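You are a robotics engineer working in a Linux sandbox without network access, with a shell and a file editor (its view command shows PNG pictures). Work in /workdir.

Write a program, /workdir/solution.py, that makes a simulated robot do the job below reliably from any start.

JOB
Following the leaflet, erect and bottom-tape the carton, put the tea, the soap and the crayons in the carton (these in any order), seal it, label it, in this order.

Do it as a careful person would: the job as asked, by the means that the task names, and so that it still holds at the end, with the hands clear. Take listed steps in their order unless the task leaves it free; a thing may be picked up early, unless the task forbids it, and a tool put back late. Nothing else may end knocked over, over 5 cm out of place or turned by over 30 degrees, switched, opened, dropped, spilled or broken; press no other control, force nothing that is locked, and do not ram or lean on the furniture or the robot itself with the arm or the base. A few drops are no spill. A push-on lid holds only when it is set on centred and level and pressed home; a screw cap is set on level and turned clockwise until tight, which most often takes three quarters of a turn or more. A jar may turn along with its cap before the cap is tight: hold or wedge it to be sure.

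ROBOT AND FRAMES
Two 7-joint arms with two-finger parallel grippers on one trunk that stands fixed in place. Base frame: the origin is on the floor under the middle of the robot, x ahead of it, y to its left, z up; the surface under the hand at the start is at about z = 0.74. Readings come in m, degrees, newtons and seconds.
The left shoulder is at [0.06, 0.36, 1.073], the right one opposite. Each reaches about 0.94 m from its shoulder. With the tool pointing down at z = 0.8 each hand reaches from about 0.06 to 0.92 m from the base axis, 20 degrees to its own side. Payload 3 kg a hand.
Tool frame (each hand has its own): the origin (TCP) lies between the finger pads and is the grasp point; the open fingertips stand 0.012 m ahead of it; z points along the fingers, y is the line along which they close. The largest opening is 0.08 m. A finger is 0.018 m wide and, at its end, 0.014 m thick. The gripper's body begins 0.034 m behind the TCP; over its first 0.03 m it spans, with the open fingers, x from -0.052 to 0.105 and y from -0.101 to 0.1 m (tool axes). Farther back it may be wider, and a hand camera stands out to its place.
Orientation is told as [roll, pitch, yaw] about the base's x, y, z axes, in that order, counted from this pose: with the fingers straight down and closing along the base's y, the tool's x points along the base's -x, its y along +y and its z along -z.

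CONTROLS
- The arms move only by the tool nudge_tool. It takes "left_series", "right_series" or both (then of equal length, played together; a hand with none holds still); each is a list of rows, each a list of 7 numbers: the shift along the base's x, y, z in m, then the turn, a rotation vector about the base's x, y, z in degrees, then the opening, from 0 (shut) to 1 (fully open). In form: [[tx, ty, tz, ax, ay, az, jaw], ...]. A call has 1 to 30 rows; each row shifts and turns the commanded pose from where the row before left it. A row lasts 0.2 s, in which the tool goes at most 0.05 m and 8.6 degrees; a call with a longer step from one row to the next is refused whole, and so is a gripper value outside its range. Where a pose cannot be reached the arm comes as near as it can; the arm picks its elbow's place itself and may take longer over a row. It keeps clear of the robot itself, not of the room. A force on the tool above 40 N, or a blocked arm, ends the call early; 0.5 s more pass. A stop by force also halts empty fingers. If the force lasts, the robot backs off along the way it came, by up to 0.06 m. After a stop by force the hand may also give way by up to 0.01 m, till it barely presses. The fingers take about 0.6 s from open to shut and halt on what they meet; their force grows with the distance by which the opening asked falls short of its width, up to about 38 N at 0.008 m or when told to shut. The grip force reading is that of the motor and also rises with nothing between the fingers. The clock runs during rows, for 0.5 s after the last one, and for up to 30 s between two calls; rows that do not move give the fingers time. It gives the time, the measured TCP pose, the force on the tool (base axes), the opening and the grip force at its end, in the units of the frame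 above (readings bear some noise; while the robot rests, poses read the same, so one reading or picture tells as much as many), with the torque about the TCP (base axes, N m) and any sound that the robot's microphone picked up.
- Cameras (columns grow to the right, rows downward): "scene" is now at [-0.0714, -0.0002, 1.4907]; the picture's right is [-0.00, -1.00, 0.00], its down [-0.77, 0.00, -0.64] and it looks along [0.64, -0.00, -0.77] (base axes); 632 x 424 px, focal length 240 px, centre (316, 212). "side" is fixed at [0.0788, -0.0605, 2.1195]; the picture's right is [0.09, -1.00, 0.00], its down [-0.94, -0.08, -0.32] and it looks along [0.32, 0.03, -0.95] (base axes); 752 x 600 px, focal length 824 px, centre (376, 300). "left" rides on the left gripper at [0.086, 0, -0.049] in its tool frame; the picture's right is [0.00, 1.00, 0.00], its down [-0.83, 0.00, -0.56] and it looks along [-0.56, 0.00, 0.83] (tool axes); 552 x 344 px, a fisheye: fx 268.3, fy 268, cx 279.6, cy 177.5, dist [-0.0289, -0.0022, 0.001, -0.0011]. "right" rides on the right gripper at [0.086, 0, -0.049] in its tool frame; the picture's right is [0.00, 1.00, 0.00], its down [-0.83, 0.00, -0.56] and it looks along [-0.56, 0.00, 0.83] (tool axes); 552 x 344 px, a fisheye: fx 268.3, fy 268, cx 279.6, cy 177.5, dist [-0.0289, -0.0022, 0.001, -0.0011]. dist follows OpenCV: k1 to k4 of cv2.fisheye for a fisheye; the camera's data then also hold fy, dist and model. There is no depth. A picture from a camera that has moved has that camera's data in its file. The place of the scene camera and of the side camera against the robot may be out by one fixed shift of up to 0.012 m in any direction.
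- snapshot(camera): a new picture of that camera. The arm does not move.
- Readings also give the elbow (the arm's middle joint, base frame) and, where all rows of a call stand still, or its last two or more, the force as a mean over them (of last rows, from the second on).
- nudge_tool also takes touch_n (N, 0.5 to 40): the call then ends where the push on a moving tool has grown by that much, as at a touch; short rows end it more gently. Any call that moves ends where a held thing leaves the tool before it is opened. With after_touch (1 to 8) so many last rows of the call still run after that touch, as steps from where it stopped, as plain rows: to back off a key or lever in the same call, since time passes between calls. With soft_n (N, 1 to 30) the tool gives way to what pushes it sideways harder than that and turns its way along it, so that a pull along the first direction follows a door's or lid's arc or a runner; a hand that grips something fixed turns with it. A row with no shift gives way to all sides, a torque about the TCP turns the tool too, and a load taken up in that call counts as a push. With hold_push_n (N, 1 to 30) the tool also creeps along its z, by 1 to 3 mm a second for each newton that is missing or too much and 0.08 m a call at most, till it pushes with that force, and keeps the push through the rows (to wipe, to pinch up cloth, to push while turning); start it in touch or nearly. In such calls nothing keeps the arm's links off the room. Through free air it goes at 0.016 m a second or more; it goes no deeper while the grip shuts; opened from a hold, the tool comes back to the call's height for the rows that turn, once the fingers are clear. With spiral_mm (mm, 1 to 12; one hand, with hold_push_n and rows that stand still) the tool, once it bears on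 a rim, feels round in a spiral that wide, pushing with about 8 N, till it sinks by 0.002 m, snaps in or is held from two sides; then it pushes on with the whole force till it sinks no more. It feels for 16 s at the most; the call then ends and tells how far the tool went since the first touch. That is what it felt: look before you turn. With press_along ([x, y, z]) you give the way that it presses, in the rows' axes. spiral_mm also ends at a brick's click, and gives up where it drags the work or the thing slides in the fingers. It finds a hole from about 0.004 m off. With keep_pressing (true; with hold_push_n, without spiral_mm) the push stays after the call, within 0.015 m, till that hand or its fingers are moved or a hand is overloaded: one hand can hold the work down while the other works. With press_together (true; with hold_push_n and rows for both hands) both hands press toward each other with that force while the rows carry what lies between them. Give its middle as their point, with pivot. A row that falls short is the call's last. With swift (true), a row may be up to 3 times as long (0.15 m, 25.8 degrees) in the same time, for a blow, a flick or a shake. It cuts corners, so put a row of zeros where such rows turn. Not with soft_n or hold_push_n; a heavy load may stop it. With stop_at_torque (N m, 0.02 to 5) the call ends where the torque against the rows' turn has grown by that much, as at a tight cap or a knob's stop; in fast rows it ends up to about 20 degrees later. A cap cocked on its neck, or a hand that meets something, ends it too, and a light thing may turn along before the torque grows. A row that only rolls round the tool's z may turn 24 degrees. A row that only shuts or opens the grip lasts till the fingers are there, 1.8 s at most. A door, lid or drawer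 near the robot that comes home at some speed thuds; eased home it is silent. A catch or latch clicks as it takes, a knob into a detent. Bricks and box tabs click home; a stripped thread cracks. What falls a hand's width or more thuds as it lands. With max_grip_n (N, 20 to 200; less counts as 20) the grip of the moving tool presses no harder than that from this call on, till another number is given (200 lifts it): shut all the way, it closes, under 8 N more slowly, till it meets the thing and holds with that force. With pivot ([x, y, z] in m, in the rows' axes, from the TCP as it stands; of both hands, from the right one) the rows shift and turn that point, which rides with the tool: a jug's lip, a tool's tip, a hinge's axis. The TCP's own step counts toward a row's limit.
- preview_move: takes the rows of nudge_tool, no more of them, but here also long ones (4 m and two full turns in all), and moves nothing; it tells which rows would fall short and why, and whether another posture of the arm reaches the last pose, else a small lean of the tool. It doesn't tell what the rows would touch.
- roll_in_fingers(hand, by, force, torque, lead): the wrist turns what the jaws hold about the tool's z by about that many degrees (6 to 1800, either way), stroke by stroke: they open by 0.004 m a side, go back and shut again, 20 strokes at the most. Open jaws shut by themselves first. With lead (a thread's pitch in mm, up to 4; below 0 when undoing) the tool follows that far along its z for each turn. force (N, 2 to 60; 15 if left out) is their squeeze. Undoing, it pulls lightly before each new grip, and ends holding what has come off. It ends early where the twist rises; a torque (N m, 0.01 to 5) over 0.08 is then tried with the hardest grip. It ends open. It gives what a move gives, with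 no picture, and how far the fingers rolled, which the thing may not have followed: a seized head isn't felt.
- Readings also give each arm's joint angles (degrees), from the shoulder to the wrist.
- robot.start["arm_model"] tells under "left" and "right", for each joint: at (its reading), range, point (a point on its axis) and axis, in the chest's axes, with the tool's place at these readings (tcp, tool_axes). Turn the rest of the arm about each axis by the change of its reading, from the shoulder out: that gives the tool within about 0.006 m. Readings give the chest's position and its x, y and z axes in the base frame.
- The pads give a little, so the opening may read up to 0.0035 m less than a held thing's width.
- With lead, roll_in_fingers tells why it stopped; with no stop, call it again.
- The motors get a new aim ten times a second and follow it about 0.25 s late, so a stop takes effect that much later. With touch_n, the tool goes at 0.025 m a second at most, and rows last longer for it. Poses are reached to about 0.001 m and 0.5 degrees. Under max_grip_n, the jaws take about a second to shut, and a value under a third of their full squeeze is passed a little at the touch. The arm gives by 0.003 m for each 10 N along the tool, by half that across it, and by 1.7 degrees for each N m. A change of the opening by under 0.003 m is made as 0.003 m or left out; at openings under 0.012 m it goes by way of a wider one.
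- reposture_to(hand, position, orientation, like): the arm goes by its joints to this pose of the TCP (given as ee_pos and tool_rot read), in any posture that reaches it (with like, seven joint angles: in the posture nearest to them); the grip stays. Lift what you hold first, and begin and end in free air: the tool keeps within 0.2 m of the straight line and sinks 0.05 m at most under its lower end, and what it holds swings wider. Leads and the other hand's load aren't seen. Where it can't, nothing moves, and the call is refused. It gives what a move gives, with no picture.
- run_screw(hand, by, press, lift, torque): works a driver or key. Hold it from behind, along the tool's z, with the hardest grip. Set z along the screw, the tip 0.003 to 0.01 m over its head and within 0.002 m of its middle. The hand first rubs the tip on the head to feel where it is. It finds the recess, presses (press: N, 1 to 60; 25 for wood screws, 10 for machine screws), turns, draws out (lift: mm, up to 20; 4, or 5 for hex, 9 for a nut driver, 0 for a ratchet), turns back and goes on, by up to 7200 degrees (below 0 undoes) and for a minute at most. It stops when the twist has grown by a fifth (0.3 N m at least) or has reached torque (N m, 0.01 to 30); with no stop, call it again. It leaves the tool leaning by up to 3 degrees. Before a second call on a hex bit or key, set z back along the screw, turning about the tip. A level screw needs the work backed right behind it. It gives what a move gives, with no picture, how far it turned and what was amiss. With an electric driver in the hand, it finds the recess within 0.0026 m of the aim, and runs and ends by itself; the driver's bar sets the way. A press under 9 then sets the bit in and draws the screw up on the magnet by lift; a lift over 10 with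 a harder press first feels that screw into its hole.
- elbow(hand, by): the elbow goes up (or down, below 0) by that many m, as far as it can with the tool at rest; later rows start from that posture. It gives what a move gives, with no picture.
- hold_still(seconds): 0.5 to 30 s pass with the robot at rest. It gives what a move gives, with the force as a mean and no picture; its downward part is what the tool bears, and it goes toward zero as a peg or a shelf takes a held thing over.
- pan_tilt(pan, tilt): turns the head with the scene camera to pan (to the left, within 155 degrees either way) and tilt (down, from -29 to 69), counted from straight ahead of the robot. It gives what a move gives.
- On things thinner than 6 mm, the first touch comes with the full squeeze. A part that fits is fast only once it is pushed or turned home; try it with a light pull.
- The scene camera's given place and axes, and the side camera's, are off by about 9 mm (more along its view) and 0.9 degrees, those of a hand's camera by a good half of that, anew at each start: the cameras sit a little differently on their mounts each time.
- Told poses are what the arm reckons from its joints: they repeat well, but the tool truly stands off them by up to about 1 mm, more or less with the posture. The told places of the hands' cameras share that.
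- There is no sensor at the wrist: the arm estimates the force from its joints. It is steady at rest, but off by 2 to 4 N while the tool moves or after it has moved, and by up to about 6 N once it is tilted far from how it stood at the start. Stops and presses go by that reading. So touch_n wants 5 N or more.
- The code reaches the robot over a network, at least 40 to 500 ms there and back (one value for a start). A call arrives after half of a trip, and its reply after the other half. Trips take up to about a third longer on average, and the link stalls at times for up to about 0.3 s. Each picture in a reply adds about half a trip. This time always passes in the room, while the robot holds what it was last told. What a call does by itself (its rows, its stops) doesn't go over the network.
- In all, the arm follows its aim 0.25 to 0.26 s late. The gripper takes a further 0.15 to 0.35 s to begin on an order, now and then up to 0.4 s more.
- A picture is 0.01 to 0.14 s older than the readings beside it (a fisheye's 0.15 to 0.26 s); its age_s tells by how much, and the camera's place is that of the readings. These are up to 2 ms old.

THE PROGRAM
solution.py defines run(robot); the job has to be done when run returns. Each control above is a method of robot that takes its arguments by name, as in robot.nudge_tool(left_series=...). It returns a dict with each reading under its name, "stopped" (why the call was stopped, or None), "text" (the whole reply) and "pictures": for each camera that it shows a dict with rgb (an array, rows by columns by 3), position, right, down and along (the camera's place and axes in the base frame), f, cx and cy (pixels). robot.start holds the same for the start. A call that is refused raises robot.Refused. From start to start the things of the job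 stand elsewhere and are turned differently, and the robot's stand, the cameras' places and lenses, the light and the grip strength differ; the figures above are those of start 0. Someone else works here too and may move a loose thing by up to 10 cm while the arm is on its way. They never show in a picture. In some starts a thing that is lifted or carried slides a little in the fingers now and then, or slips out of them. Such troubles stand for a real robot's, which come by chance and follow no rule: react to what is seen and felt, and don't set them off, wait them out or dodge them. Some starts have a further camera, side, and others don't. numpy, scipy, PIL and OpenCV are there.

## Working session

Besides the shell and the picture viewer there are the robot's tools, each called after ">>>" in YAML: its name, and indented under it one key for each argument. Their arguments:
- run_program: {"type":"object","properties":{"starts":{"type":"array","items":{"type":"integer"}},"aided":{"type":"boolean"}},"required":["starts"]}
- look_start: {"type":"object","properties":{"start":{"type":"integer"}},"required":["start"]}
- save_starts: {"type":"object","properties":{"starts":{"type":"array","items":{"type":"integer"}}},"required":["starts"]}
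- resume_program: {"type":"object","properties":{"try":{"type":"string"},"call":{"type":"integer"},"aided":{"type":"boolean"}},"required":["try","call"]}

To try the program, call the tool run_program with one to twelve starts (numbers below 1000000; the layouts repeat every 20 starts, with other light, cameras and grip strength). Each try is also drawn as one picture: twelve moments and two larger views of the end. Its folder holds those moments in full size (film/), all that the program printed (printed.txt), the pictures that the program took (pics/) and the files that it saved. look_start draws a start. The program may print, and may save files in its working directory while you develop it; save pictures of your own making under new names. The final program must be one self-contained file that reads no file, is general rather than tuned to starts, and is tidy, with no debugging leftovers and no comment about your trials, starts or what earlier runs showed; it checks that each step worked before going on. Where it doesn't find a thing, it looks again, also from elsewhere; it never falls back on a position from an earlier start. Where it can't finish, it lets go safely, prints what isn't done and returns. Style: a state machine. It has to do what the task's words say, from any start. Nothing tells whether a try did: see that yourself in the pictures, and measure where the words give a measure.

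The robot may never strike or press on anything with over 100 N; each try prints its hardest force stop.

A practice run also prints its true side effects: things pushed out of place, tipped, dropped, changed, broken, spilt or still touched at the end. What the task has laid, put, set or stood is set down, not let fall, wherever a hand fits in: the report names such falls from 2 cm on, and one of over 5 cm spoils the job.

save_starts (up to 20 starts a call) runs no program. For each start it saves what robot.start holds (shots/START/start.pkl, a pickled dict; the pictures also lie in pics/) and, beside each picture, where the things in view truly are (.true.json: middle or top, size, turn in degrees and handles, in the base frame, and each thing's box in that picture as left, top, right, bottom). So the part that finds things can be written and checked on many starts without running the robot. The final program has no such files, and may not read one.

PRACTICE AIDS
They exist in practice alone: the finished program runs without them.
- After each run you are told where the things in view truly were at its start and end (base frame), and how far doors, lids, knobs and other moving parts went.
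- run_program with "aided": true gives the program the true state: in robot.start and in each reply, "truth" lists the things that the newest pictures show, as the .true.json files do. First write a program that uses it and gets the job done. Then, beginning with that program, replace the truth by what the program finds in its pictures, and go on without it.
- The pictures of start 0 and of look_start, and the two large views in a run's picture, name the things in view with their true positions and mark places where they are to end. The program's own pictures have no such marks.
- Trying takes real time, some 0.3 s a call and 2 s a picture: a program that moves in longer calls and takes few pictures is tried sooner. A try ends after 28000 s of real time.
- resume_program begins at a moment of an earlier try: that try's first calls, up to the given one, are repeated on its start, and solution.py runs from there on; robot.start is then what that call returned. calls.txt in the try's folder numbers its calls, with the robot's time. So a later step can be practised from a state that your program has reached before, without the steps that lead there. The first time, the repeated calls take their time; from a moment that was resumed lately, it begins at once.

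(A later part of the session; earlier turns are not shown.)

View /tmp/a.png

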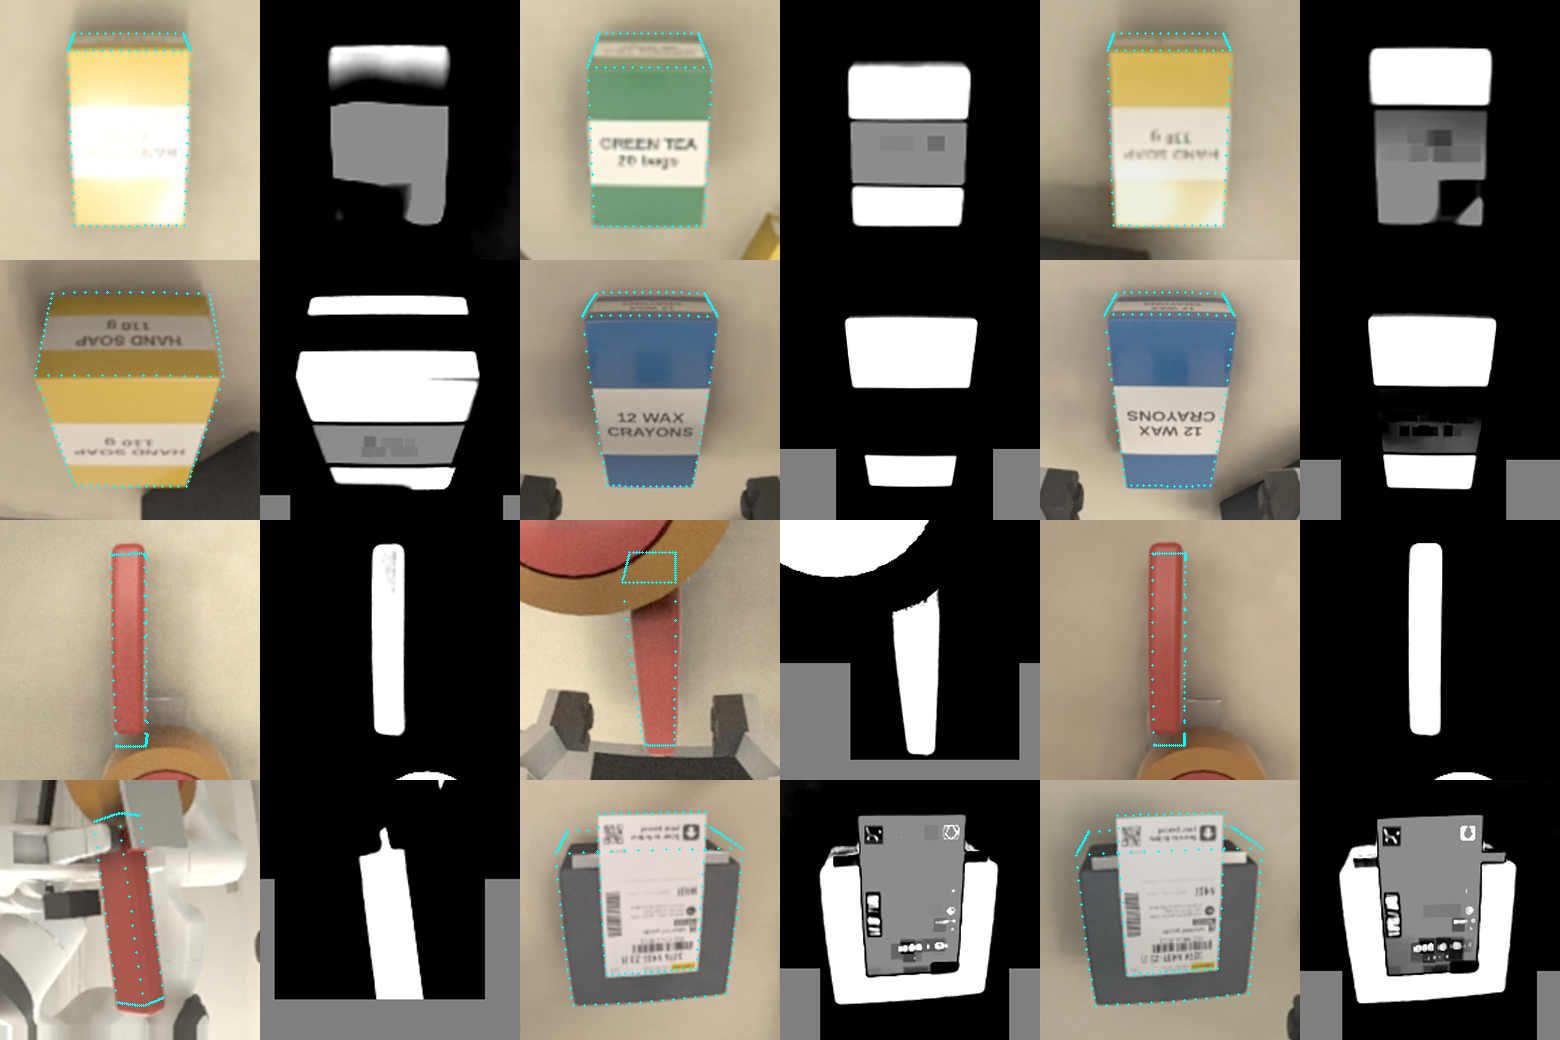

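```bash
cd /workdir && ls src dev && wc -l src/*.py && cat B && cat src/a_base.py
```

```text
dev:
F
base0.py
base1.py
cam.py
dry.py
e1.py
e10.py
e11.py
e12.py
e13.py
e14.py
e15.py
e16.py
e17.py
e18.py
e19.py
e2.py
e20.py
e21.py
e22.py
e23.py
e24.py
e25.py
e26.py
e27.py
e28.py
e29.py
e3.py
e30.py
e31.py
e4.py
e5.py
e6.py
e7.py
e8.py
e9.py
ed.py
fake.py
g1.py
g2.py
g3.py
g4.py
h_log.py
h_truth.py
k1.py
k2.py
k3.py
kin.py
lay.py
mont.py
mounts.pkl
p1.py
p2.py
p3.py
p4.py
pv.py
rec.py
st.py
truth.py
v1.py
v2.py
v3.py
v4.py
v5.py
v6.py
v7.py
vd.py
x1.py
x2.py
x3.py
x4.py
x5.py
x6.py
x7.py
x8.py

src:
a_base.py
a_pic.py
a_shapes.py
b_eyes.py
c_plan.py
d_job.py
  327 src/a_base.py
  134 src/a_pic.py
  223 src/a_shapes.py
   62 src/b_eyes.py
  340 src/c_plan.py
  343 src/d_job.py
 1429 total
#!/usr/bin/env python3
"""B [truth] [stop=a,b] [resume=RUN@CALL] [extra=file] | B final"""
import sys, glob, pickle
a = dict((x.split('=') + [''])[:2] for x in sys.argv[1:])
s = '\n\n\n'.join(open(f).read().strip('\n') for f in sorted(glob.glob('/workdir/src/*.py'))) + '\n'
if 'final' not in a:
    res = None
    if 'resume' in a:
        r, c = a['resume'].split('@'); st = pickle.load(open(glob.glob(f'/workdir/runs/{int(r.split("_")[0]):03d}_start{(r+"_*").split("_")[1]}/states.pkl')[0], 'rb'))[int(c)]
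        if 'state' in a: st[0]['state'] = a['state']
        res = (int(c), pickle.dumps(st))
    s += f"\nTRUTH = {'truth' in a}; STOP = {a.get('stop', '').split(',')}; RESUME = {res!r}\n"
    s += open('/workdir/dev/h_log.py').read() + open('/workdir/dev/h_truth.py').read()
    if 'extra' in a: s += open(a['extra']).read()
open('/workdir/solution.py', 'w').write(s); compile(s, 'solution.py', 'exec')
"""Erects, bottom-tapes, packs, seals and labels a carton with two arms.

The job is a state machine (class Job). Every state measures what it works on with the hand
cameras, acts, checks the outcome and names the next state. Lengths are in m, angles in degrees.
"""
from collections import Counter, namedtuple
from copy import copy
from itertools import combinations, product

import cv2
import numpy as np
from scipy.optimize import least_squares
from scipy.spatial.transform import Rotation

# ---------------------------------------------------------------------------- sizes of things

TABLE = 0.74
LENGTH, WIDTH, CARD, FLAP = 0.204, 0.144, 0.0035, 0.071     # carton, between the middles of its walls
RIM = {'bottom': 0.172, 'top': 0.103}                       # height of the long hinges of the end that is up
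FLAT = (0.344, 0.243)                                       # the carton as it lies folded
GOODS = {'tea': (0.075, 0.05, 0.06), 'soap': (0.085, 0.052, 0.034), 'crayons': (0.1, 0.048, 0.028)}
LABEL = (0.113, 0.066)
FEEDER = (0.118, 0.12, 0.075)
LEAFLET, LEAFLET_SLOPE = (0.193, 0.42, 0.265), 0.5
GUN_GRIP = np.array([-0.026, -0.016, 0.029])                # on the handle, from the lying gun's middle
ROLLER = np.array([0.168, -0.037, 0.0])                     # the gun's roller, from that grip
HANDS = ('left', 'right')
SIDE = {'left': 1, 'right': -1}

# ---------------------------------------------------------------------------- geometry

X, Y, UP = np.eye(3)
SHOULDER = {hand: np.array([0.06, 0.36 * side, 1.073]) for hand, side in SIDE.items()}
DOWN = np.diag([-1.0, 1.0, -1.0])                           # the tool's axes with the fingers straight down


def vec(*parts):
    return np.array(parts, float)


def unit(v):
    return v / np.maximum(np.linalg.norm(v, axis=-1, keepdims=True), 1e-12)


def sin(angle):
    return np.sin(np.radians(angle))


def cos(angle):
    return np.cos(np.radians(angle))


def acos(value):
    return np.degrees(np.arccos(np.clip(value, -1, 1)))


def wrap(angle, period=360):
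    return (angle + period / 2) % period - period / 2


def level(angle):
    """The level unit vector with this heading."""
    return np.array([cos(angle), sin(angle), 0 * angle]).T


def heading_of(v):
    return np.degrees(np.arctan2(v[..., 1], v[..., 0]))


def turn(rotation_vector):
    return Rotation.from_rotvec(rotation_vector, degrees=True).as_matrix()


def turn_between(start, end):
    return Rotation.from_matrix(end @ start.T).as_rotvec(degrees=True)


class Spot:
    """A place on the table with a heading: a points ahead, n to the left. Calling it gives a point."""

    def __init__(self, x, y, heading):
        self.x, self.y, self.heading = x, y, heading
        self.origin, self.a, self.n = vec(x, y, TABLE), level(heading), level(heading + 90)
        self.axes = np.stack([self.a, self.n, UP], 1)

    def __call__(self, ahead=0.0, left=0.0, up=0.0):
        return self.origin + self.axes @ vec(ahead, left, up)

    def __iter__(self):
        return iter((self.x, self.y, self.heading))

    def __repr__(self):
        return f'({self.x:.3f}, {self.y:.3f}) heading {self.heading:.1f}'

    def world(self, points):
        return self.origin + np.asarray(points) @ self.axes.T

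    def local(self, points):
        return (points - self.origin) @ self.axes

    def moved(self, ahead=0.0, left=0.0, by=0.0):
        return Spot(*self(ahead, left)[:2], self.heading + by)

    def toward(self, other, share):
        x, y, _ = self.origin + share * (other.origin - self.origin)
        return Spot(x, y, self.heading + share * wrap(other.heading - self.heading))

    def near(self, other, distance, angle, period=360):
        return (np.linalg.norm(self.origin - other.origin) < distance
                and abs(wrap(self.heading - other.heading, period)) < angle)


class Pose(namedtuple('Pose', 'p R jaw', defaults=[None])):
    """The TCP, the tool's axes and the opening (None: as it is)."""

    def shifted(self, by):
        return self._replace(p=self.p + by)

    def raised(self, by):
        return self.shifted(by * UP)

    def at_height(self, height):
        return self.raised(TABLE + height - self.p[2])

    def opened(self, jaw):
        return self._replace(jaw=jaw)


def tool_axes(z, x):
    z = unit(z)
    x = unit(x - z * (x @ z))
    return np.stack([x, np.cross(z, x), z], 1)


def leaning(toward, angle, camera_up=False):
    """Fingers tilted from straight down toward a level direction; the camera is behind or above them."""
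    side = 1 if camera_up else -1
    return tool_axes(toward * sin(angle) - UP * cos(angle), side * (toward * cos(angle) + UP * sin(angle)))


def touching(point, R, jaw=None, with_part=(0, 0, 0.012)):
    """The pose that brings a part of the hand (by default the fingertips) to a point."""
    return Pose(point - R @ vec(*with_part), R, jaw)


def looking(eye, target, ahead=None):
    """The pose that puts the hand's camera at eye, aimed at target, the fingers on the side ahead."""
    along = unit(target - eye)
    ahead = unit(along * vec(1, 1, 0)) if ahead is None else ahead
    down = unit(ahead - along * (ahead @ along))
    R = tool_axes(0.827 * along - 0.562 * down, -0.562 * along - 0.827 * down)
    return touching(eye, R, 1.0, (0.086, 0, -0.049))


# ---------------------------------------------------------------------------- moving the arms

def posture(hand, p, R):
    """The seven joint angles with which an arm, its elbow up, takes a pose (or many places p)."""
    upper, lower = 0.3266, 0.3928                   # shoulder to elbow to wrist
    flange = p - 0.207 * R[:, 2] - SHOULDER[hand]
    forearm, under = unit(flange * (1, 1, 0)), -UP
    for _ in range(6):
        across = forearm @ R[:, :2]
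        bent = np.where(((forearm - under / 2) @ R[:, :2] * across).sum(-1) < 0, -1, 1)     # the wrist bends a little backward too
        back = -unit(across) * bent[..., None]
        wrist = flange + 0.088 * back @ R[:, :2].T
        out, reach = unit(wrist * (1, 1, 0)), np.clip(np.linalg.norm(wrist, axis=-1), 0.1, 0.719)
        slope = acos(unit(wrist)[..., 2])
        lean = slope - acos((reach ** 2 + upper ** 2 - lower ** 2) / (2 * reach * upper)) - 14.6
        pitch = slope + acos((reach ** 2 + lower ** 2 - upper ** 2) / (2 * reach * lower)) + 12.1
        forearm, under = (sin(angle)[..., None] * out + cos(angle)[..., None] * UP for angle in (pitch, pitch + 90))
    mirror = -SIDE[hand]
    return np.stack([mirror * heading_of(out), lean, 0 * lean, pitch - lean,
                     mirror * np.degrees(np.arctan2(bent * (np.cross(forearm, under) @ R[:, 2]), bent * (under @ R[:, 2]))),
                     bent * acos(forearm @ R[:, 2]), wrap(45 - mirror * heading_of(back)) - 45], -1)


def strain(hand, p, R):
    """0 where an arm takes a pose with ease, about 1 where one of its joints comes to its end."""
    _, _, _, elbow, twist, bend, last = np.moveaxis(posture(hand, p, R), -1, 0)
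    return np.max([(90 - elbow) / 45, (elbow - 158) / 14, (abs(twist) - 125) / 35, (-10 - bend) / 20,
                   (abs(last + 45) - 135) / 30, 0 * elbow], 0)


class Trouble(Exception):
    """A step did not go as meant."""


class Arms:
    """Moves the hands through lists of poses and keeps the newest readings."""

    MIDDLE_YAW = {'left': -40, 'right': 25}     # a hand never turns through the yaw opposite to this
    PARK = {'left': looking(vec(0.4, 0.6, 1.24), vec(0.56, 0.44, TABLE), X),
            'right': looking(vec(0.38, -0.32, 1.24), vec(0.56, -0.22, TABLE), X)}

    def __init__(self, robot):
        self.robot, self.reading, self.heard = robot, robot.start, ''
        self.aim = {h: self.pose(h).opened(min(1.0, self.width(h) / 0.08)) for h in HANDS}

    def pose(self, hand):
        R = Rotation.from_euler('xyz', self.reading[hand + '_tool_rot'], degrees=True).as_matrix() @ DOWN
        return Pose(vec(*self.reading[hand + '_ee_pos']), R)

    def width(self, hand):
        return self.reading[hand + '_width']

    def force(self, hand):
        return vec(*self.reading[hand + '_wrist_force'])

    def call(self, control, **arguments):
        self.reading = getattr(self.robot, control)(**arguments)
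        self.heard += ' '.join(line for line in self.reading['text'].splitlines() if line.startswith('heard'))
        if self.reading['stopped']:
            self.aim = {h: self.pose(h).opened(self.aim[h].jaw) for h in HANDS}
            raise Trouble(self.reading['stopped'])

    def wait(self, seconds):
        self.call('hold_still', seconds=seconds)

    def tilt_and_yaw(self, hand, R):
        axis = np.cross(-UP, R[:, 2])
        tilt = unit(axis) * np.degrees(np.arctan2(np.linalg.norm(axis), -R[2, 2]))
        yaw = heading_of(-turn(-tilt) @ R[:, 0])
        return vec(tilt[0], tilt[1], self.MIDDLE_YAW[hand] + wrap(yaw - self.MIDDLE_YAW[hand]))

    def between(self, hand, start, end, count):
        """count poses that lead from start to end, the tilt and the yaw changing evenly."""
        a, b = self.tilt_and_yaw(hand, start.R), self.tilt_and_yaw(hand, end.R)
        jaw = start.jaw if end.jaw is None else end.jaw
        poses = []
        for share in np.arange(1, count + 1) / count:
            v = a + share * (b - a)
            poses.append(Pose(start.p + share * (end.p - start.p), turn(v * (1, 1, 0)) @ turn(v * UP) @ DOWN, jaw))
        return poses

    def go(self, left=(), right=(), step=0.04, exact=True):
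        """Both hands pass their poses in time with each other, at most step a row."""
        ways = {h: list(way) for h, way in zip(HANDS, (left, right)) if len(way)}
        paths = {h: [self.aim[h]] for h in ways}
        for i in range(max(map(len, ways.values()))):
            ends = {h: way[min(i, len(way) - 1)] for h, way in ways.items()}
            count = 1
            for h, end in ends.items():
                start = paths[h][-1]
                change = self.tilt_and_yaw(h, end.R) - self.tilt_and_yaw(h, start.R)
                count = max(count, np.linalg.norm(end.p - start.p) / step, (np.hypot(*change[:2]) + abs(change[2])) / 8)
            for h, end in ends.items():
                paths[h] += self.between(h, paths[h][-1], end, int(np.ceil(count)))
        self.follow({h: path[1:] for h, path in paths.items()}, exact)

    def follow(self, paths, exact):
        while any(paths.values()):
            series = {}
            for h in paths:
                part, paths[h] = [self.aim[h]] + paths[h][:30], paths[h][30:]
                series[h + '_series'] = [[*map(float, b.p - a.p), *map(float, turn_between(a.R, b.R)), float(b.jaw)]
                                         for a, b in zip(part, part[1:])]
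                self.aim[h] = part[-1]
            self.call('nudge_tool', **series)
            short = [h for h in paths if any(key.startswith(h + ' hand out of reach') for key in self.reading)]
            for h in short:
                meant, self.aim[h] = self.aim[h], self.pose(h).opened(self.aim[h].jaw)
                miss = np.linalg.norm(meant.p - self.aim[h].p) + np.linalg.norm(turn_between(meant.R, self.aim[h].R)) / 500
                if miss > (0.012 if exact else 0.1):
                    raise Trouble(f'the {h} hand cannot reach its pose')
            if short and any(paths.values()):
                return self.go(**paths, exact=exact)

    def move(self, hand, *poses, **options):
        self.go(**{hand: poses}, **options)

    def grip(self, hand, jaw):
        self.move(hand, self.aim[hand].opened(jaw))
        return self.width(hand)

    def press(self, hand, pose, force):
        """Brings a hand down on something at about this pose, till it bears on it with that force."""
        self.move(hand, pose.raised(0.006), step=0.015)
        self.move(hand, pose.raised(-0.001), step=0.003)
        for _ in range(6):
            missing = force - self.force(hand)[2]
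            if missing < 3:
                return
            self.move(hand, self.aim[hand].raised(-min(missing / 3500, 0.004)), step=0.002)
        raise Trouble(f'there is nothing under the {hand} hand')

    def travel(self, exact=True, **goals):
        """Hands rise clear of everything on the table, swing over their goals and come down to them."""
        low = {h: [self.aloft(self.aim[h])] for h in goals if self.aim[h].p[2] < TABLE + 0.31}
        if low:
            self.go(**low, exact=False)
        for h in [h for h in goals if not self.swing(h, self.aloft(goals[h]))]:
            self.cross(h, self.aloft(goals[h]))
        self.go(**{h: [goal] for h, goal in goals.items()}, exact=exact)

    @staticmethod
    def aloft(pose):
        return pose.at_height(max(0.33, pose.p[2] - TABLE))

    def swing(self, hand, pose):
        """Goes to a pose by the joints and so sheds the crooked posture that builds up over rows. Tells whether it could."""
        joints = posture(hand, pose.p, pose.R)
        if np.linalg.norm(pose.p - self.aim[hand].p) < 0.03 and abs(joints - self.reading[hand + '_joint angles']).max() < 15:
            return True
        try:
            self.call('reposture_to', hand=hand, position=pose.p.tolist(), like=joints.tolist(),
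                      orientation=Rotation.from_matrix(pose.R @ DOWN).as_euler('xyz', degrees=True).tolist())
        except self.robot.Refused:
            return False
        self.aim[hand] = pose.opened(self.aim[hand].jaw)
        return True

    def cross(self, hand, pose):
        """Goes through free air: by the joints if that can be done, else by rows."""
        if not self.swing(hand, pose):
            self.move(hand, pose, exact=False)
            self.straighten(hand)

    def straighten(self, hand):
        self.call('elbow', hand=hand, by=0.3)
        self.swing(hand, self.aim[hand])

    def park(self, *hands):
        """Takes hands out of the way, to where they overlook the table."""
        away = [h for h in hands or HANDS if np.linalg.norm(self.aim[h].p - self.PARK[h].p) > 0.005]
        if away:
            self.travel(**{h: self.PARK[h] for h in away})
```

```bash
cd /workdir && cat src/a_pic.py src/a_shapes.py
```

```text
# ---------------------------------------------------------------------------- pictures

class Camera:
    """A hand's fisheye camera. mount: how far it sits off its told place (a shift and a turn in its own axes)."""

    def __init__(self, told, mount=np.zeros(6)):
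        axes = np.array([told['right'], told['down'], told['along']], float).T
        self.eye, self.axes = told['position'] + axes @ mount[:3], axes @ turn(mount[3:])
        self.focal, self.centre = vec(told['f'], told['fy']), vec(told['cx'], told['cy'])
        self.stretch = np.r_[np.flip(told['dist']), 1]

    def project(self, points):
        local = (points - self.eye) @ self.axes
        angle = np.minimum(np.arctan2(np.hypot(local[..., 0], local[..., 1]), local[..., 2]), 1.5)[..., None]
        return self.centre + self.focal * unit(local[..., :2]) * angle * np.polyval(self.stretch, angle ** 2)

    def rays(self, pixels):
        flat = (pixels - self.centre) / self.focal
        angles = np.linspace(0, 1.5, 300)
        angle = np.interp(np.linalg.norm(flat, axis=-1, keepdims=True), angles * np.polyval(self.stretch, angles ** 2), angles)
        return np.concatenate([unit(flat) * np.sin(angle), np.cos(angle)], -1) @ self.axes.T


def sample(image, pixels):
    """An image's values at any array of pixel places; 0 outside it."""
    flat = pixels.reshape(-1, 2).astype(np.float32)
    rows = np.resize(flat, (len(flat) // 1024 + 1, 1024, 2))
    values = cv2.remap(image, rows, None, cv2.INTER_LINEAR)
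    return values.reshape(-1, *image.shape[2:])[:len(flat)].reshape(pixels.shape[:-1] + image.shape[2:])


def grid(xs, ys, z):
    return np.stack(np.broadcast_arrays(np.asarray(xs)[:, None], np.asarray(ys), z), -1)


def landmarks(told):
    """SIFT features of a picture, found in its view from above: their pixels and their descriptors."""
    camera, step = Camera(told), 0.0016
    plane = grid(np.arange(0.2, 1.3, step), np.arange(-0.6, 0.85, step), TABLE + 0.03)
    grey = cv2.cvtColor(told['rgb'], cv2.COLOR_RGB2GRAY)
    grey = cv2.convertScaleAbs(grey, alpha=200 / max(np.percentile(grey, 90), 1))
    points, descriptors = cv2.SIFT_create(1200, contrastThreshold=0.02).detectAndCompute(sample(grey, camera.project(plane)), None)
    return camera.project(plane[0, 0] + np.array([(*point.pt[::-1], 0) for point in points]) * step), descriptors


def fit_mounts(views):
    """The mounts of both cameras with which the rays to the same landmarks meet. views: (hand, picture) pairs."""
    features = [landmarks(told) for _, told in views]
    pairs = []
    for i, j in combinations(range(len(views)), 2):
        matches = cv2.BFMatcher().knnMatch(features[i][1], features[j][1], k=2)
        matches = [(best.queryIdx, best.trainIdx) for best, other in matches if best.distance < 0.8 * other.distance]
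        if matches:
            pairs.append([(k, features[k][0][list(indices)]) for k, indices in zip((i, j), zip(*matches))])
    usual = np.tile((0.004, 0.004, 0.005, 0.4, 0.4, 0.4), (2, 1))

    def misses(values):
        mounts = dict(zip(HANDS, values.reshape(2, 6) * usual))
        cameras = [Camera(told, mounts[hand]) for hand, told in views]
        out = []
        for (i, first), (j, second) in pairs:
            a, b, base = cameras[i].rays(first), cameras[j].rays(second), unit(cameras[j].eye - cameras[i].eye)
            out.append(cameras[i].focal[0] * (np.cross(a, b) @ base) / np.sqrt(2 - (a @ base) ** 2 - (b @ base) ** 2))
        return np.concatenate(out)

    values = np.zeros(12)
    for pixels in (12, 4, 1.5):
        sound = abs(misses(values)) < pixels
        values = least_squares(lambda v: np.r_[misses(v)[sound], 0.15 * v], values, loss='soft_l1', f_scale=pixels / 5).x
    return dict(zip(HANDS, values.reshape(2, 6) * usual))


def log_colours(told):
    """For each pixel: red over green, green over blue, and green, as logarithms."""
    return np.log(cv2.GaussianBlur(told['rgb'].astype(np.float32), (0, 0), 0.8) + 4) @ np.float32([[1, 0, 0], [-1, 1, 1], [0, -1, 0]])


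def table_colour(pictures):
    """The commonest colour where the table is."""
    places = grid(np.arange(0.45, 0.8, 0.025), np.arange(-0.25, 0.75, 0.025), TABLE)
    seen = np.vstack([sample(log_colours(told), Camera(told).project(places)).reshape(-1, 3) for told in pictures])
    seen = seen[(seen[:, 2] > 3) & (seen[:, 0] + seen[:, 1] < 0.5)]
    alike = np.linalg.norm((seen[:, None] - seen) * (1, 1, 0.1), axis=2) < 0.03
    return np.median(seen[alike[alike.sum(1).argmax()]], 0)


def ramp(values, none, full):
    return np.clip((values - none) / (full - none), 0, 1)


def closed(mask, size):
    return cv2.morphologyEx(mask, cv2.MORPH_CLOSE, np.ones((size, size)))


class Picture(Camera):
    """A hand camera's picture, its colours counted from the table's."""

    TINTS = {'card': (0.16, 0.19), 'tape': (0.36, 0.52), 'red': (0.8, -0.04), 'paper': (-0.035, -0.1), 'feeder': (-0.11, -0.21),
             'tea': (-0.48, 0.15), 'soap': (0.12, 0.7), 'crayons': (-0.44, -0.53)}

    def __init__(self, told, mount, table):
        super().__init__(told, mount)
        self.colour = log_colours(told) - table
        rows, columns = np.indices(self.colour.shape[:2])
        across, down = (columns - self.centre[0]) / self.focal[0], (rows - self.centre[1]) / self.focal[1]
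        fingers = (down > 0.24 + np.maximum(abs(across) - 0.6, 0)) & (abs(across) > 0.27) | (down > 0.55)
        self.clear = np.float32((np.hypot(across, down) < 0.99) & ~fingers)
        smooth = cv2.GaussianBlur(self.colour * np.float32((1.5, 1.5, 1)), (0, 0), 0.8)
        slope = ((cv2.Sobel(smooth, -1, 1, 0) + 1j * cv2.Sobel(smooth, -1, 0, 1)) ** 2).sum(2) / 64
        slope /= np.sqrt(abs(slope)) + 1e-9                     # its angle is twice that of an edge's normal
        slope = cv2.GaussianBlur(np.dstack([slope.real, slope.imag]), (0, 0), 1.0)
        strongest = cv2.blur(cv2.dilate(np.linalg.norm(slope, axis=2), np.ones((7, 7))), (5, 5))
        self.edges = np.dstack([slope / np.hypot(strongest, 0.012)[..., None], self.clear])

    def tinted(self, name):
        """How surely, from 0 to 1, each pixel has the hue of a thing."""
        tint = (self.colour[..., 0] + 1j * self.colour[..., 1]) / complex(*self.TINTS[name])
        return np.float32(ramp(tint.real, 0.4, 0.7) * ramp(abs(np.angle(tint, deg=True)), 28, 18)) * self.clear

    def white(self):
        return ramp(self.colour[..., 2], 0.1, 0.25) * ramp(self.colour[..., 0] + self.colour[..., 1], 0, -0.06) * self.clear

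    def at(self, image, points):
        return sample(image, self.project(points))

    def sees(self, points, faces):
        """Which points are hidden by none of some rectangles."""
        corner, sides = faces[:, 0] - self.eye, faces[:, (1, 3)] - faces[:, :1]
        normal, sight = np.cross(sides[:, 0], sides[:, 1]), points - self.eye
        share = (corner * normal).sum(1) / (sight @ normal.T + 1e-15)
        hidden = share < 0.992
        for side in sides[:, 0], sides[:, 1]:
            hidden &= abs((share * (sight @ side.T) - (corner * side).sum(1)) / (side * side).sum(1) - 0.5) < 0.5
        return ~hidden.any(-1)
# ---------------------------------------------------------------------------- fitting shapes to pictures

def face(middle, along, up):
    """The rectangle that rises by up from a side with this middle."""
    return [middle - along / 2, middle + along / 2, middle + along / 2 + up, middle - along / 2 + up]


def cuboid(size, foot=(0, 0, 0)):
    a, n, up = np.diag(size)
    sides = [face(s * across / 2, along, up) for s in (1, -1) for across, along in ((a, n), (n, a))]
    return np.array(sides + [face(up - a / 2, n, a), face(-a / 2, n, a)]) + foot


def agreement(faces, picture, mask):
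    """The area of a shape's silhouette, the mask's sum over it, the length of its edges in view and how much of that shows."""
    shares = np.arange(16)[:, None] / 16
    ring = (faces[:, :, None] * (1 - shares) + np.roll(faces, -1, 1)[:, :, None] * shares).reshape(len(faces), -1, 3)
    pixels = picture.project(ring)
    cover = np.zeros(mask.shape, np.uint8)
    for polygon in np.int32(pixels[:, ::2] * 16):
        cv2.fillPoly(cover, [polygon], 1, shift=4)
    piece = np.roll(pixels[:, ::2], -1, 1) - pixels[:, ::2]
    real, imaginary, clear = np.moveaxis(sample(picture.edges, pixels[:, 1::2]), -1, 0)
    shown = np.maximum(-real * cos(2 * heading_of(piece)) - imaginary * sin(2 * heading_of(piece)), 0) ** 2
    length = np.linalg.norm(piece, axis=-1)
    breadth = 2 * abs((pixels[:, 1::2, 0] * piece[..., 1]).sum(1)) / length.sum(1)      # the edges of a face seen edge-on count once
    length *= clear * picture.sees(ring[:, 1::2], faces) * np.interp(breadth, (2, 6), (0.5, 1))[:, None]
    area = cv2.countNonZero(cover)
    return area * cv2.mean(picture.clear, cover)[0], area * cv2.mean(mask, cover)[0], length.sum(), (length * shown).sum()


def climb(score, values, steps, halvings):
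    """The values near these with the highest score, sought in ever smaller steps."""
    best, moves = score(values), np.diag(steps)[np.nonzero(steps)]
    for _ in range(halvings):
        start = None
        while start is not values:
            start = values
            for move in (*moves, *-moves, None):
                trial = 2 * values - start if move is None else values + move
                if (value := score(trial)) > best:
                    values, best = trial, value
        moves = moves / 2
    return values


class Shape:
    """How a thing looks. Its values are x, y, heading and whatever else about it can change."""

    steps, period = (0.008, 0.008, 6), 360
    least_cover, least_edges = 0.5, 0.3

    def faces(self, values):
        return Spot(*values).world(self.own_faces)

    def plausible(self, values, pictures):
        return True

    def candidates(self, pictures, masks, within):
        """Values to start from: all headings, where the pictures show most of the thing's colour."""
        places = grid(np.arange(0.15, 1.15, 0.01), np.arange(-0.65, 0.9, 0.01), TABLE + self.height)
        shown, clear = (sum(p.at(image, places) for p, image in zip(pictures, images))
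                        for images in ([np.maximum(mask, 0) for mask in masks], [p.clear for p in pictures]))
        share = cv2.GaussianBlur(shown / (clear + 0.5) * within(places), (0, 0), self.extent / 0.01)
        for _ in range(2):
            peak = places[np.unravel_index(share.argmax(), share.shape)]
            share[np.linalg.norm(places - peak, axis=-1) < 2 * self.extent] = 0
            yield from (vec(*peak[:2], heading) for heading in range(0, self.period, 15))

    def fit(self, pictures, guess=None, within=None):
        """The values that explain the pictures best, from a guess or from anywhere within a region; None if none do."""
        masks = [np.float32(self.mask(p)) * p.clear for p in pictures]

        def totals(values):
            faces = self.faces(values)
            return np.sum([agreement(faces, *view) for view in zip(pictures, masks)], 0)

        def rough(values):
            return totals(values) @ (0, 1, 0, 0.5)

        def fine(values):
            return totals(values) @ (0, 1, -3, 12)

        starts = [guess] if within is None else sorted(self.candidates(pictures, masks, within), key=rough)[-6:]
        fits = [self.polish(fine, climb(rough, start, 2 * vec(*self.steps) * (np.arange(len(start)) < 4), 3)) for start in starts]
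        for values in sorted(fits, key=fine, reverse=True):
            area, covered, length, shown = totals(values)
            self.dbg = round(float(covered / (area + 1)), 2), round(float(shown / (length + 1)), 2)
            if area > 200 and covered > self.least_cover * area and shown > self.least_edges * length and self.plausible(values, pictures):
                self.score = fine(values)
                return values
        return None

    def polish(self, score, values):
        return climb(score, values, vec(*self.steps) / 2, 5)


class GoodShape(Shape):
    period, extent, least_cover = 180, 0.035, 0.25

    def __init__(self, name, size):
        self.name, self.size, self.own_faces, self.height = name, size, cuboid(size), 0.7 * size[2]

    def mask(self, picture):
        return np.maximum(2 * picture.tinted(self.name), 1.1 * closed(picture.white(), 7)) - 1


class FlatShape(Shape):
    height, extent, steps = 0.01, 0.1, (0.008, 0.008, 3)
    own_faces = np.array([face(vec(a, 0, z), FLAT[1] * Y, vec(length, 0, rise))
                          for a, z, length, rise in ((-0.171, 0.007, 0.14, 0.005), (-0.031, 0.0127, 0.202, 0))])

    def mask(self, picture):
        return 2 * closed(picture.tinted('card'), 7) - 1

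    def plausible(self, values, pictures):
        """The dark slots between the flaps are behind the middle."""
        slots = [Spot(*values).world(grid(a + np.arange(-0.012, 0.013, 0.002), np.r_[-0.11:-0.06:8j, 0.06:0.11:8j], 0.011))
                 for a in (-0.031, 0.031)]
        behind, ahead = (sum(np.ptp(p.at(p.colour[..., 2] * p.clear, slot).mean(1)) for p in pictures) for slot in slots)
        return behind > ahead


class GunShape(Shape):
    height, extent = 0.04, 0.03
    own_faces = cuboid((0.133, 0.021, 0.025), (-0.0785, -0.016, 0.0165))

    def mask(self, picture):
        return 2 * picture.tinted('red') - 1

    def candidates(self, *arguments):
        """Most of the red is the hub's."""
        for x, y, heading in super().candidates(*arguments):
            yield vec(x - 0.046 * cos(heading), y - 0.046 * sin(heading), heading)

    def plausible(self, values, pictures):
        hub = Spot(*values).world([vec(0.046, 0.008, 0.054) + 0.022 * level(angle) for angle in range(0, 360, 20)])
        return max(p.at(p.tinted('red'), hub).mean() for p in pictures) > 0.6


class HeldGunShape(GunShape):
    """Its values: how far the handle has slid along the left tool's x and z, and turned about its y."""

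    steps, plausible = (0.004, 0.004, 2), Shape.plausible

    def __init__(self, hand):
        self.hand = hand

    def faces(self, values):
        in_hand = (self.own_faces - GUN_GRIP) * (1, -1, -1) @ turn(Y * values[2]) + (values[0], 0, values[1])
        return self.hand.p + in_hand @ self.hand.R.T


class FeederShape(Shape):
    """The feeder with the label that stands out of it, about the label's middle."""

    height, extent = 0.06, 0.06
    own_faces = np.vstack([cuboid(vec(*FEEDER) - 0.001 * UP, 0.026 * X), [face(vec(-LABEL[0] / 2, 0, FEEDER[2]), LABEL[1] * Y, LABEL[0] * X)]])

    def mask(self, picture):
        return np.maximum(2 * picture.tinted('feeder') * ramp(picture.colour[..., 2], -0.1, -0.3), 1.1 * closed(picture.white(), 9)) - 1

    def candidates(self, *arguments):
        for x, y, heading in super().candidates(*arguments):
            yield vec(x - 0.026 * cos(heading), y - 0.026 * sin(heading), heading)


class LeafletShape(Shape):
    height, extent, steps, least_cover = 0.1, 0.1, (0.02, 0.02, 6), 0.3
    own_faces = np.array([face(-LEAFLET[0] / 2 * X, LEAFLET[1] * Y, LEAFLET[2] * vec(LEAFLET_SLOPE, 0, 1))])

    def mask(self, picture):
        paper = picture.white()
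        printed = cv2.dilate(np.float32(closed(paper, 15) - paper > 0.7), np.ones((31, 31)))
        return closed(paper, 25) * (1 + printed) - 1


# flaps: how far the near, far, left and right flap of the end that is up are folded in.
Carton = namedtuple('Carton', 'box skew flaps end')


class CartonShape(Shape):
    """The standing carton. Its further values are the skew and the four flaps."""

    height, extent, steps = 0.1, 0.08, (0.008, 0.008, 4, 4, 0, 0, 0, 0)

    def __init__(self, guess):
        self.end, self.guess = guess.end, vec(*guess.box, guess.skew, *guess.flaps)

    def faces(self, values):
        x, y, heading, skew, *flaps = values
        long, short = level(heading), level(heading + skew)
        along, out = np.array([short, short, long, long]), level(heading + vec(skew + 90, skew - 90, 90, -90))
        feet = vec(x, y, TABLE + 0.001) + [-0.1 * long, 0.1 * long, 0.07 * short, -0.07 * short] + 0.002 * out
        wall, flap, height, angle = np.array([(0.14, 0.14, 0.205, 0.205), (0.135, 0.135, 0.194, 0.194),
                                              RIM[self.end] + 0.001 - vec(CARD, CARD, 0, 0), flaps])[..., None]
        sides = np.hstack([face(feet, wall * along, height * UP),
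                           face(feet + height * UP, flap * along, FLAP * (UP * cos(angle) - out * sin(angle)))]).swapaxes(0, 1)
        return sides if self.end == 'bottom' else np.vstack([sides, [face(feet[0], WIDTH * short, LENGTH * long)]])

    def mask(self, picture):
        card = np.maximum(picture.tinted('card'), picture.tinted('tape'))
        return np.maximum(2 * card, ramp(picture.colour[..., 2], -1.2, -1.6)) - 1

    def candidates(self, *arguments):
        for x, y, heading in super().candidates(*arguments):
            if abs(wrap(heading - self.guess[2])) < 90:
                yield vec(x, y, heading, *self.guess[3:])

    def polish(self, fine, values):
        if min(values[4:]) == 90:
            return super().polish(fine, values)

        def score(trial):
            return fine(trial) - 12 * np.minimum(abs(trial - self.guess)[4:], 20).sum()

        for _ in range(2):
            values = climb(score, values, vec(*self.steps) / 2, 2)
            for i in 6, 7, 4, 5:
                covered = max(values[6:]) > 25
                angles = range(-90, 70, 4) if i > 5 else [88] if covered else range(-30, 70, 4)
                values = max((np.r_[values[:i], angle, values[i + 1:]] for angle in angles), key=score)
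        return climb(score, values, vec(0.004, 0.004, 2, 2, 0, 0, 4, 4) + vec(0, 0, 0, 0, 4, 4, 0, 0) * (not covered), 4)
```

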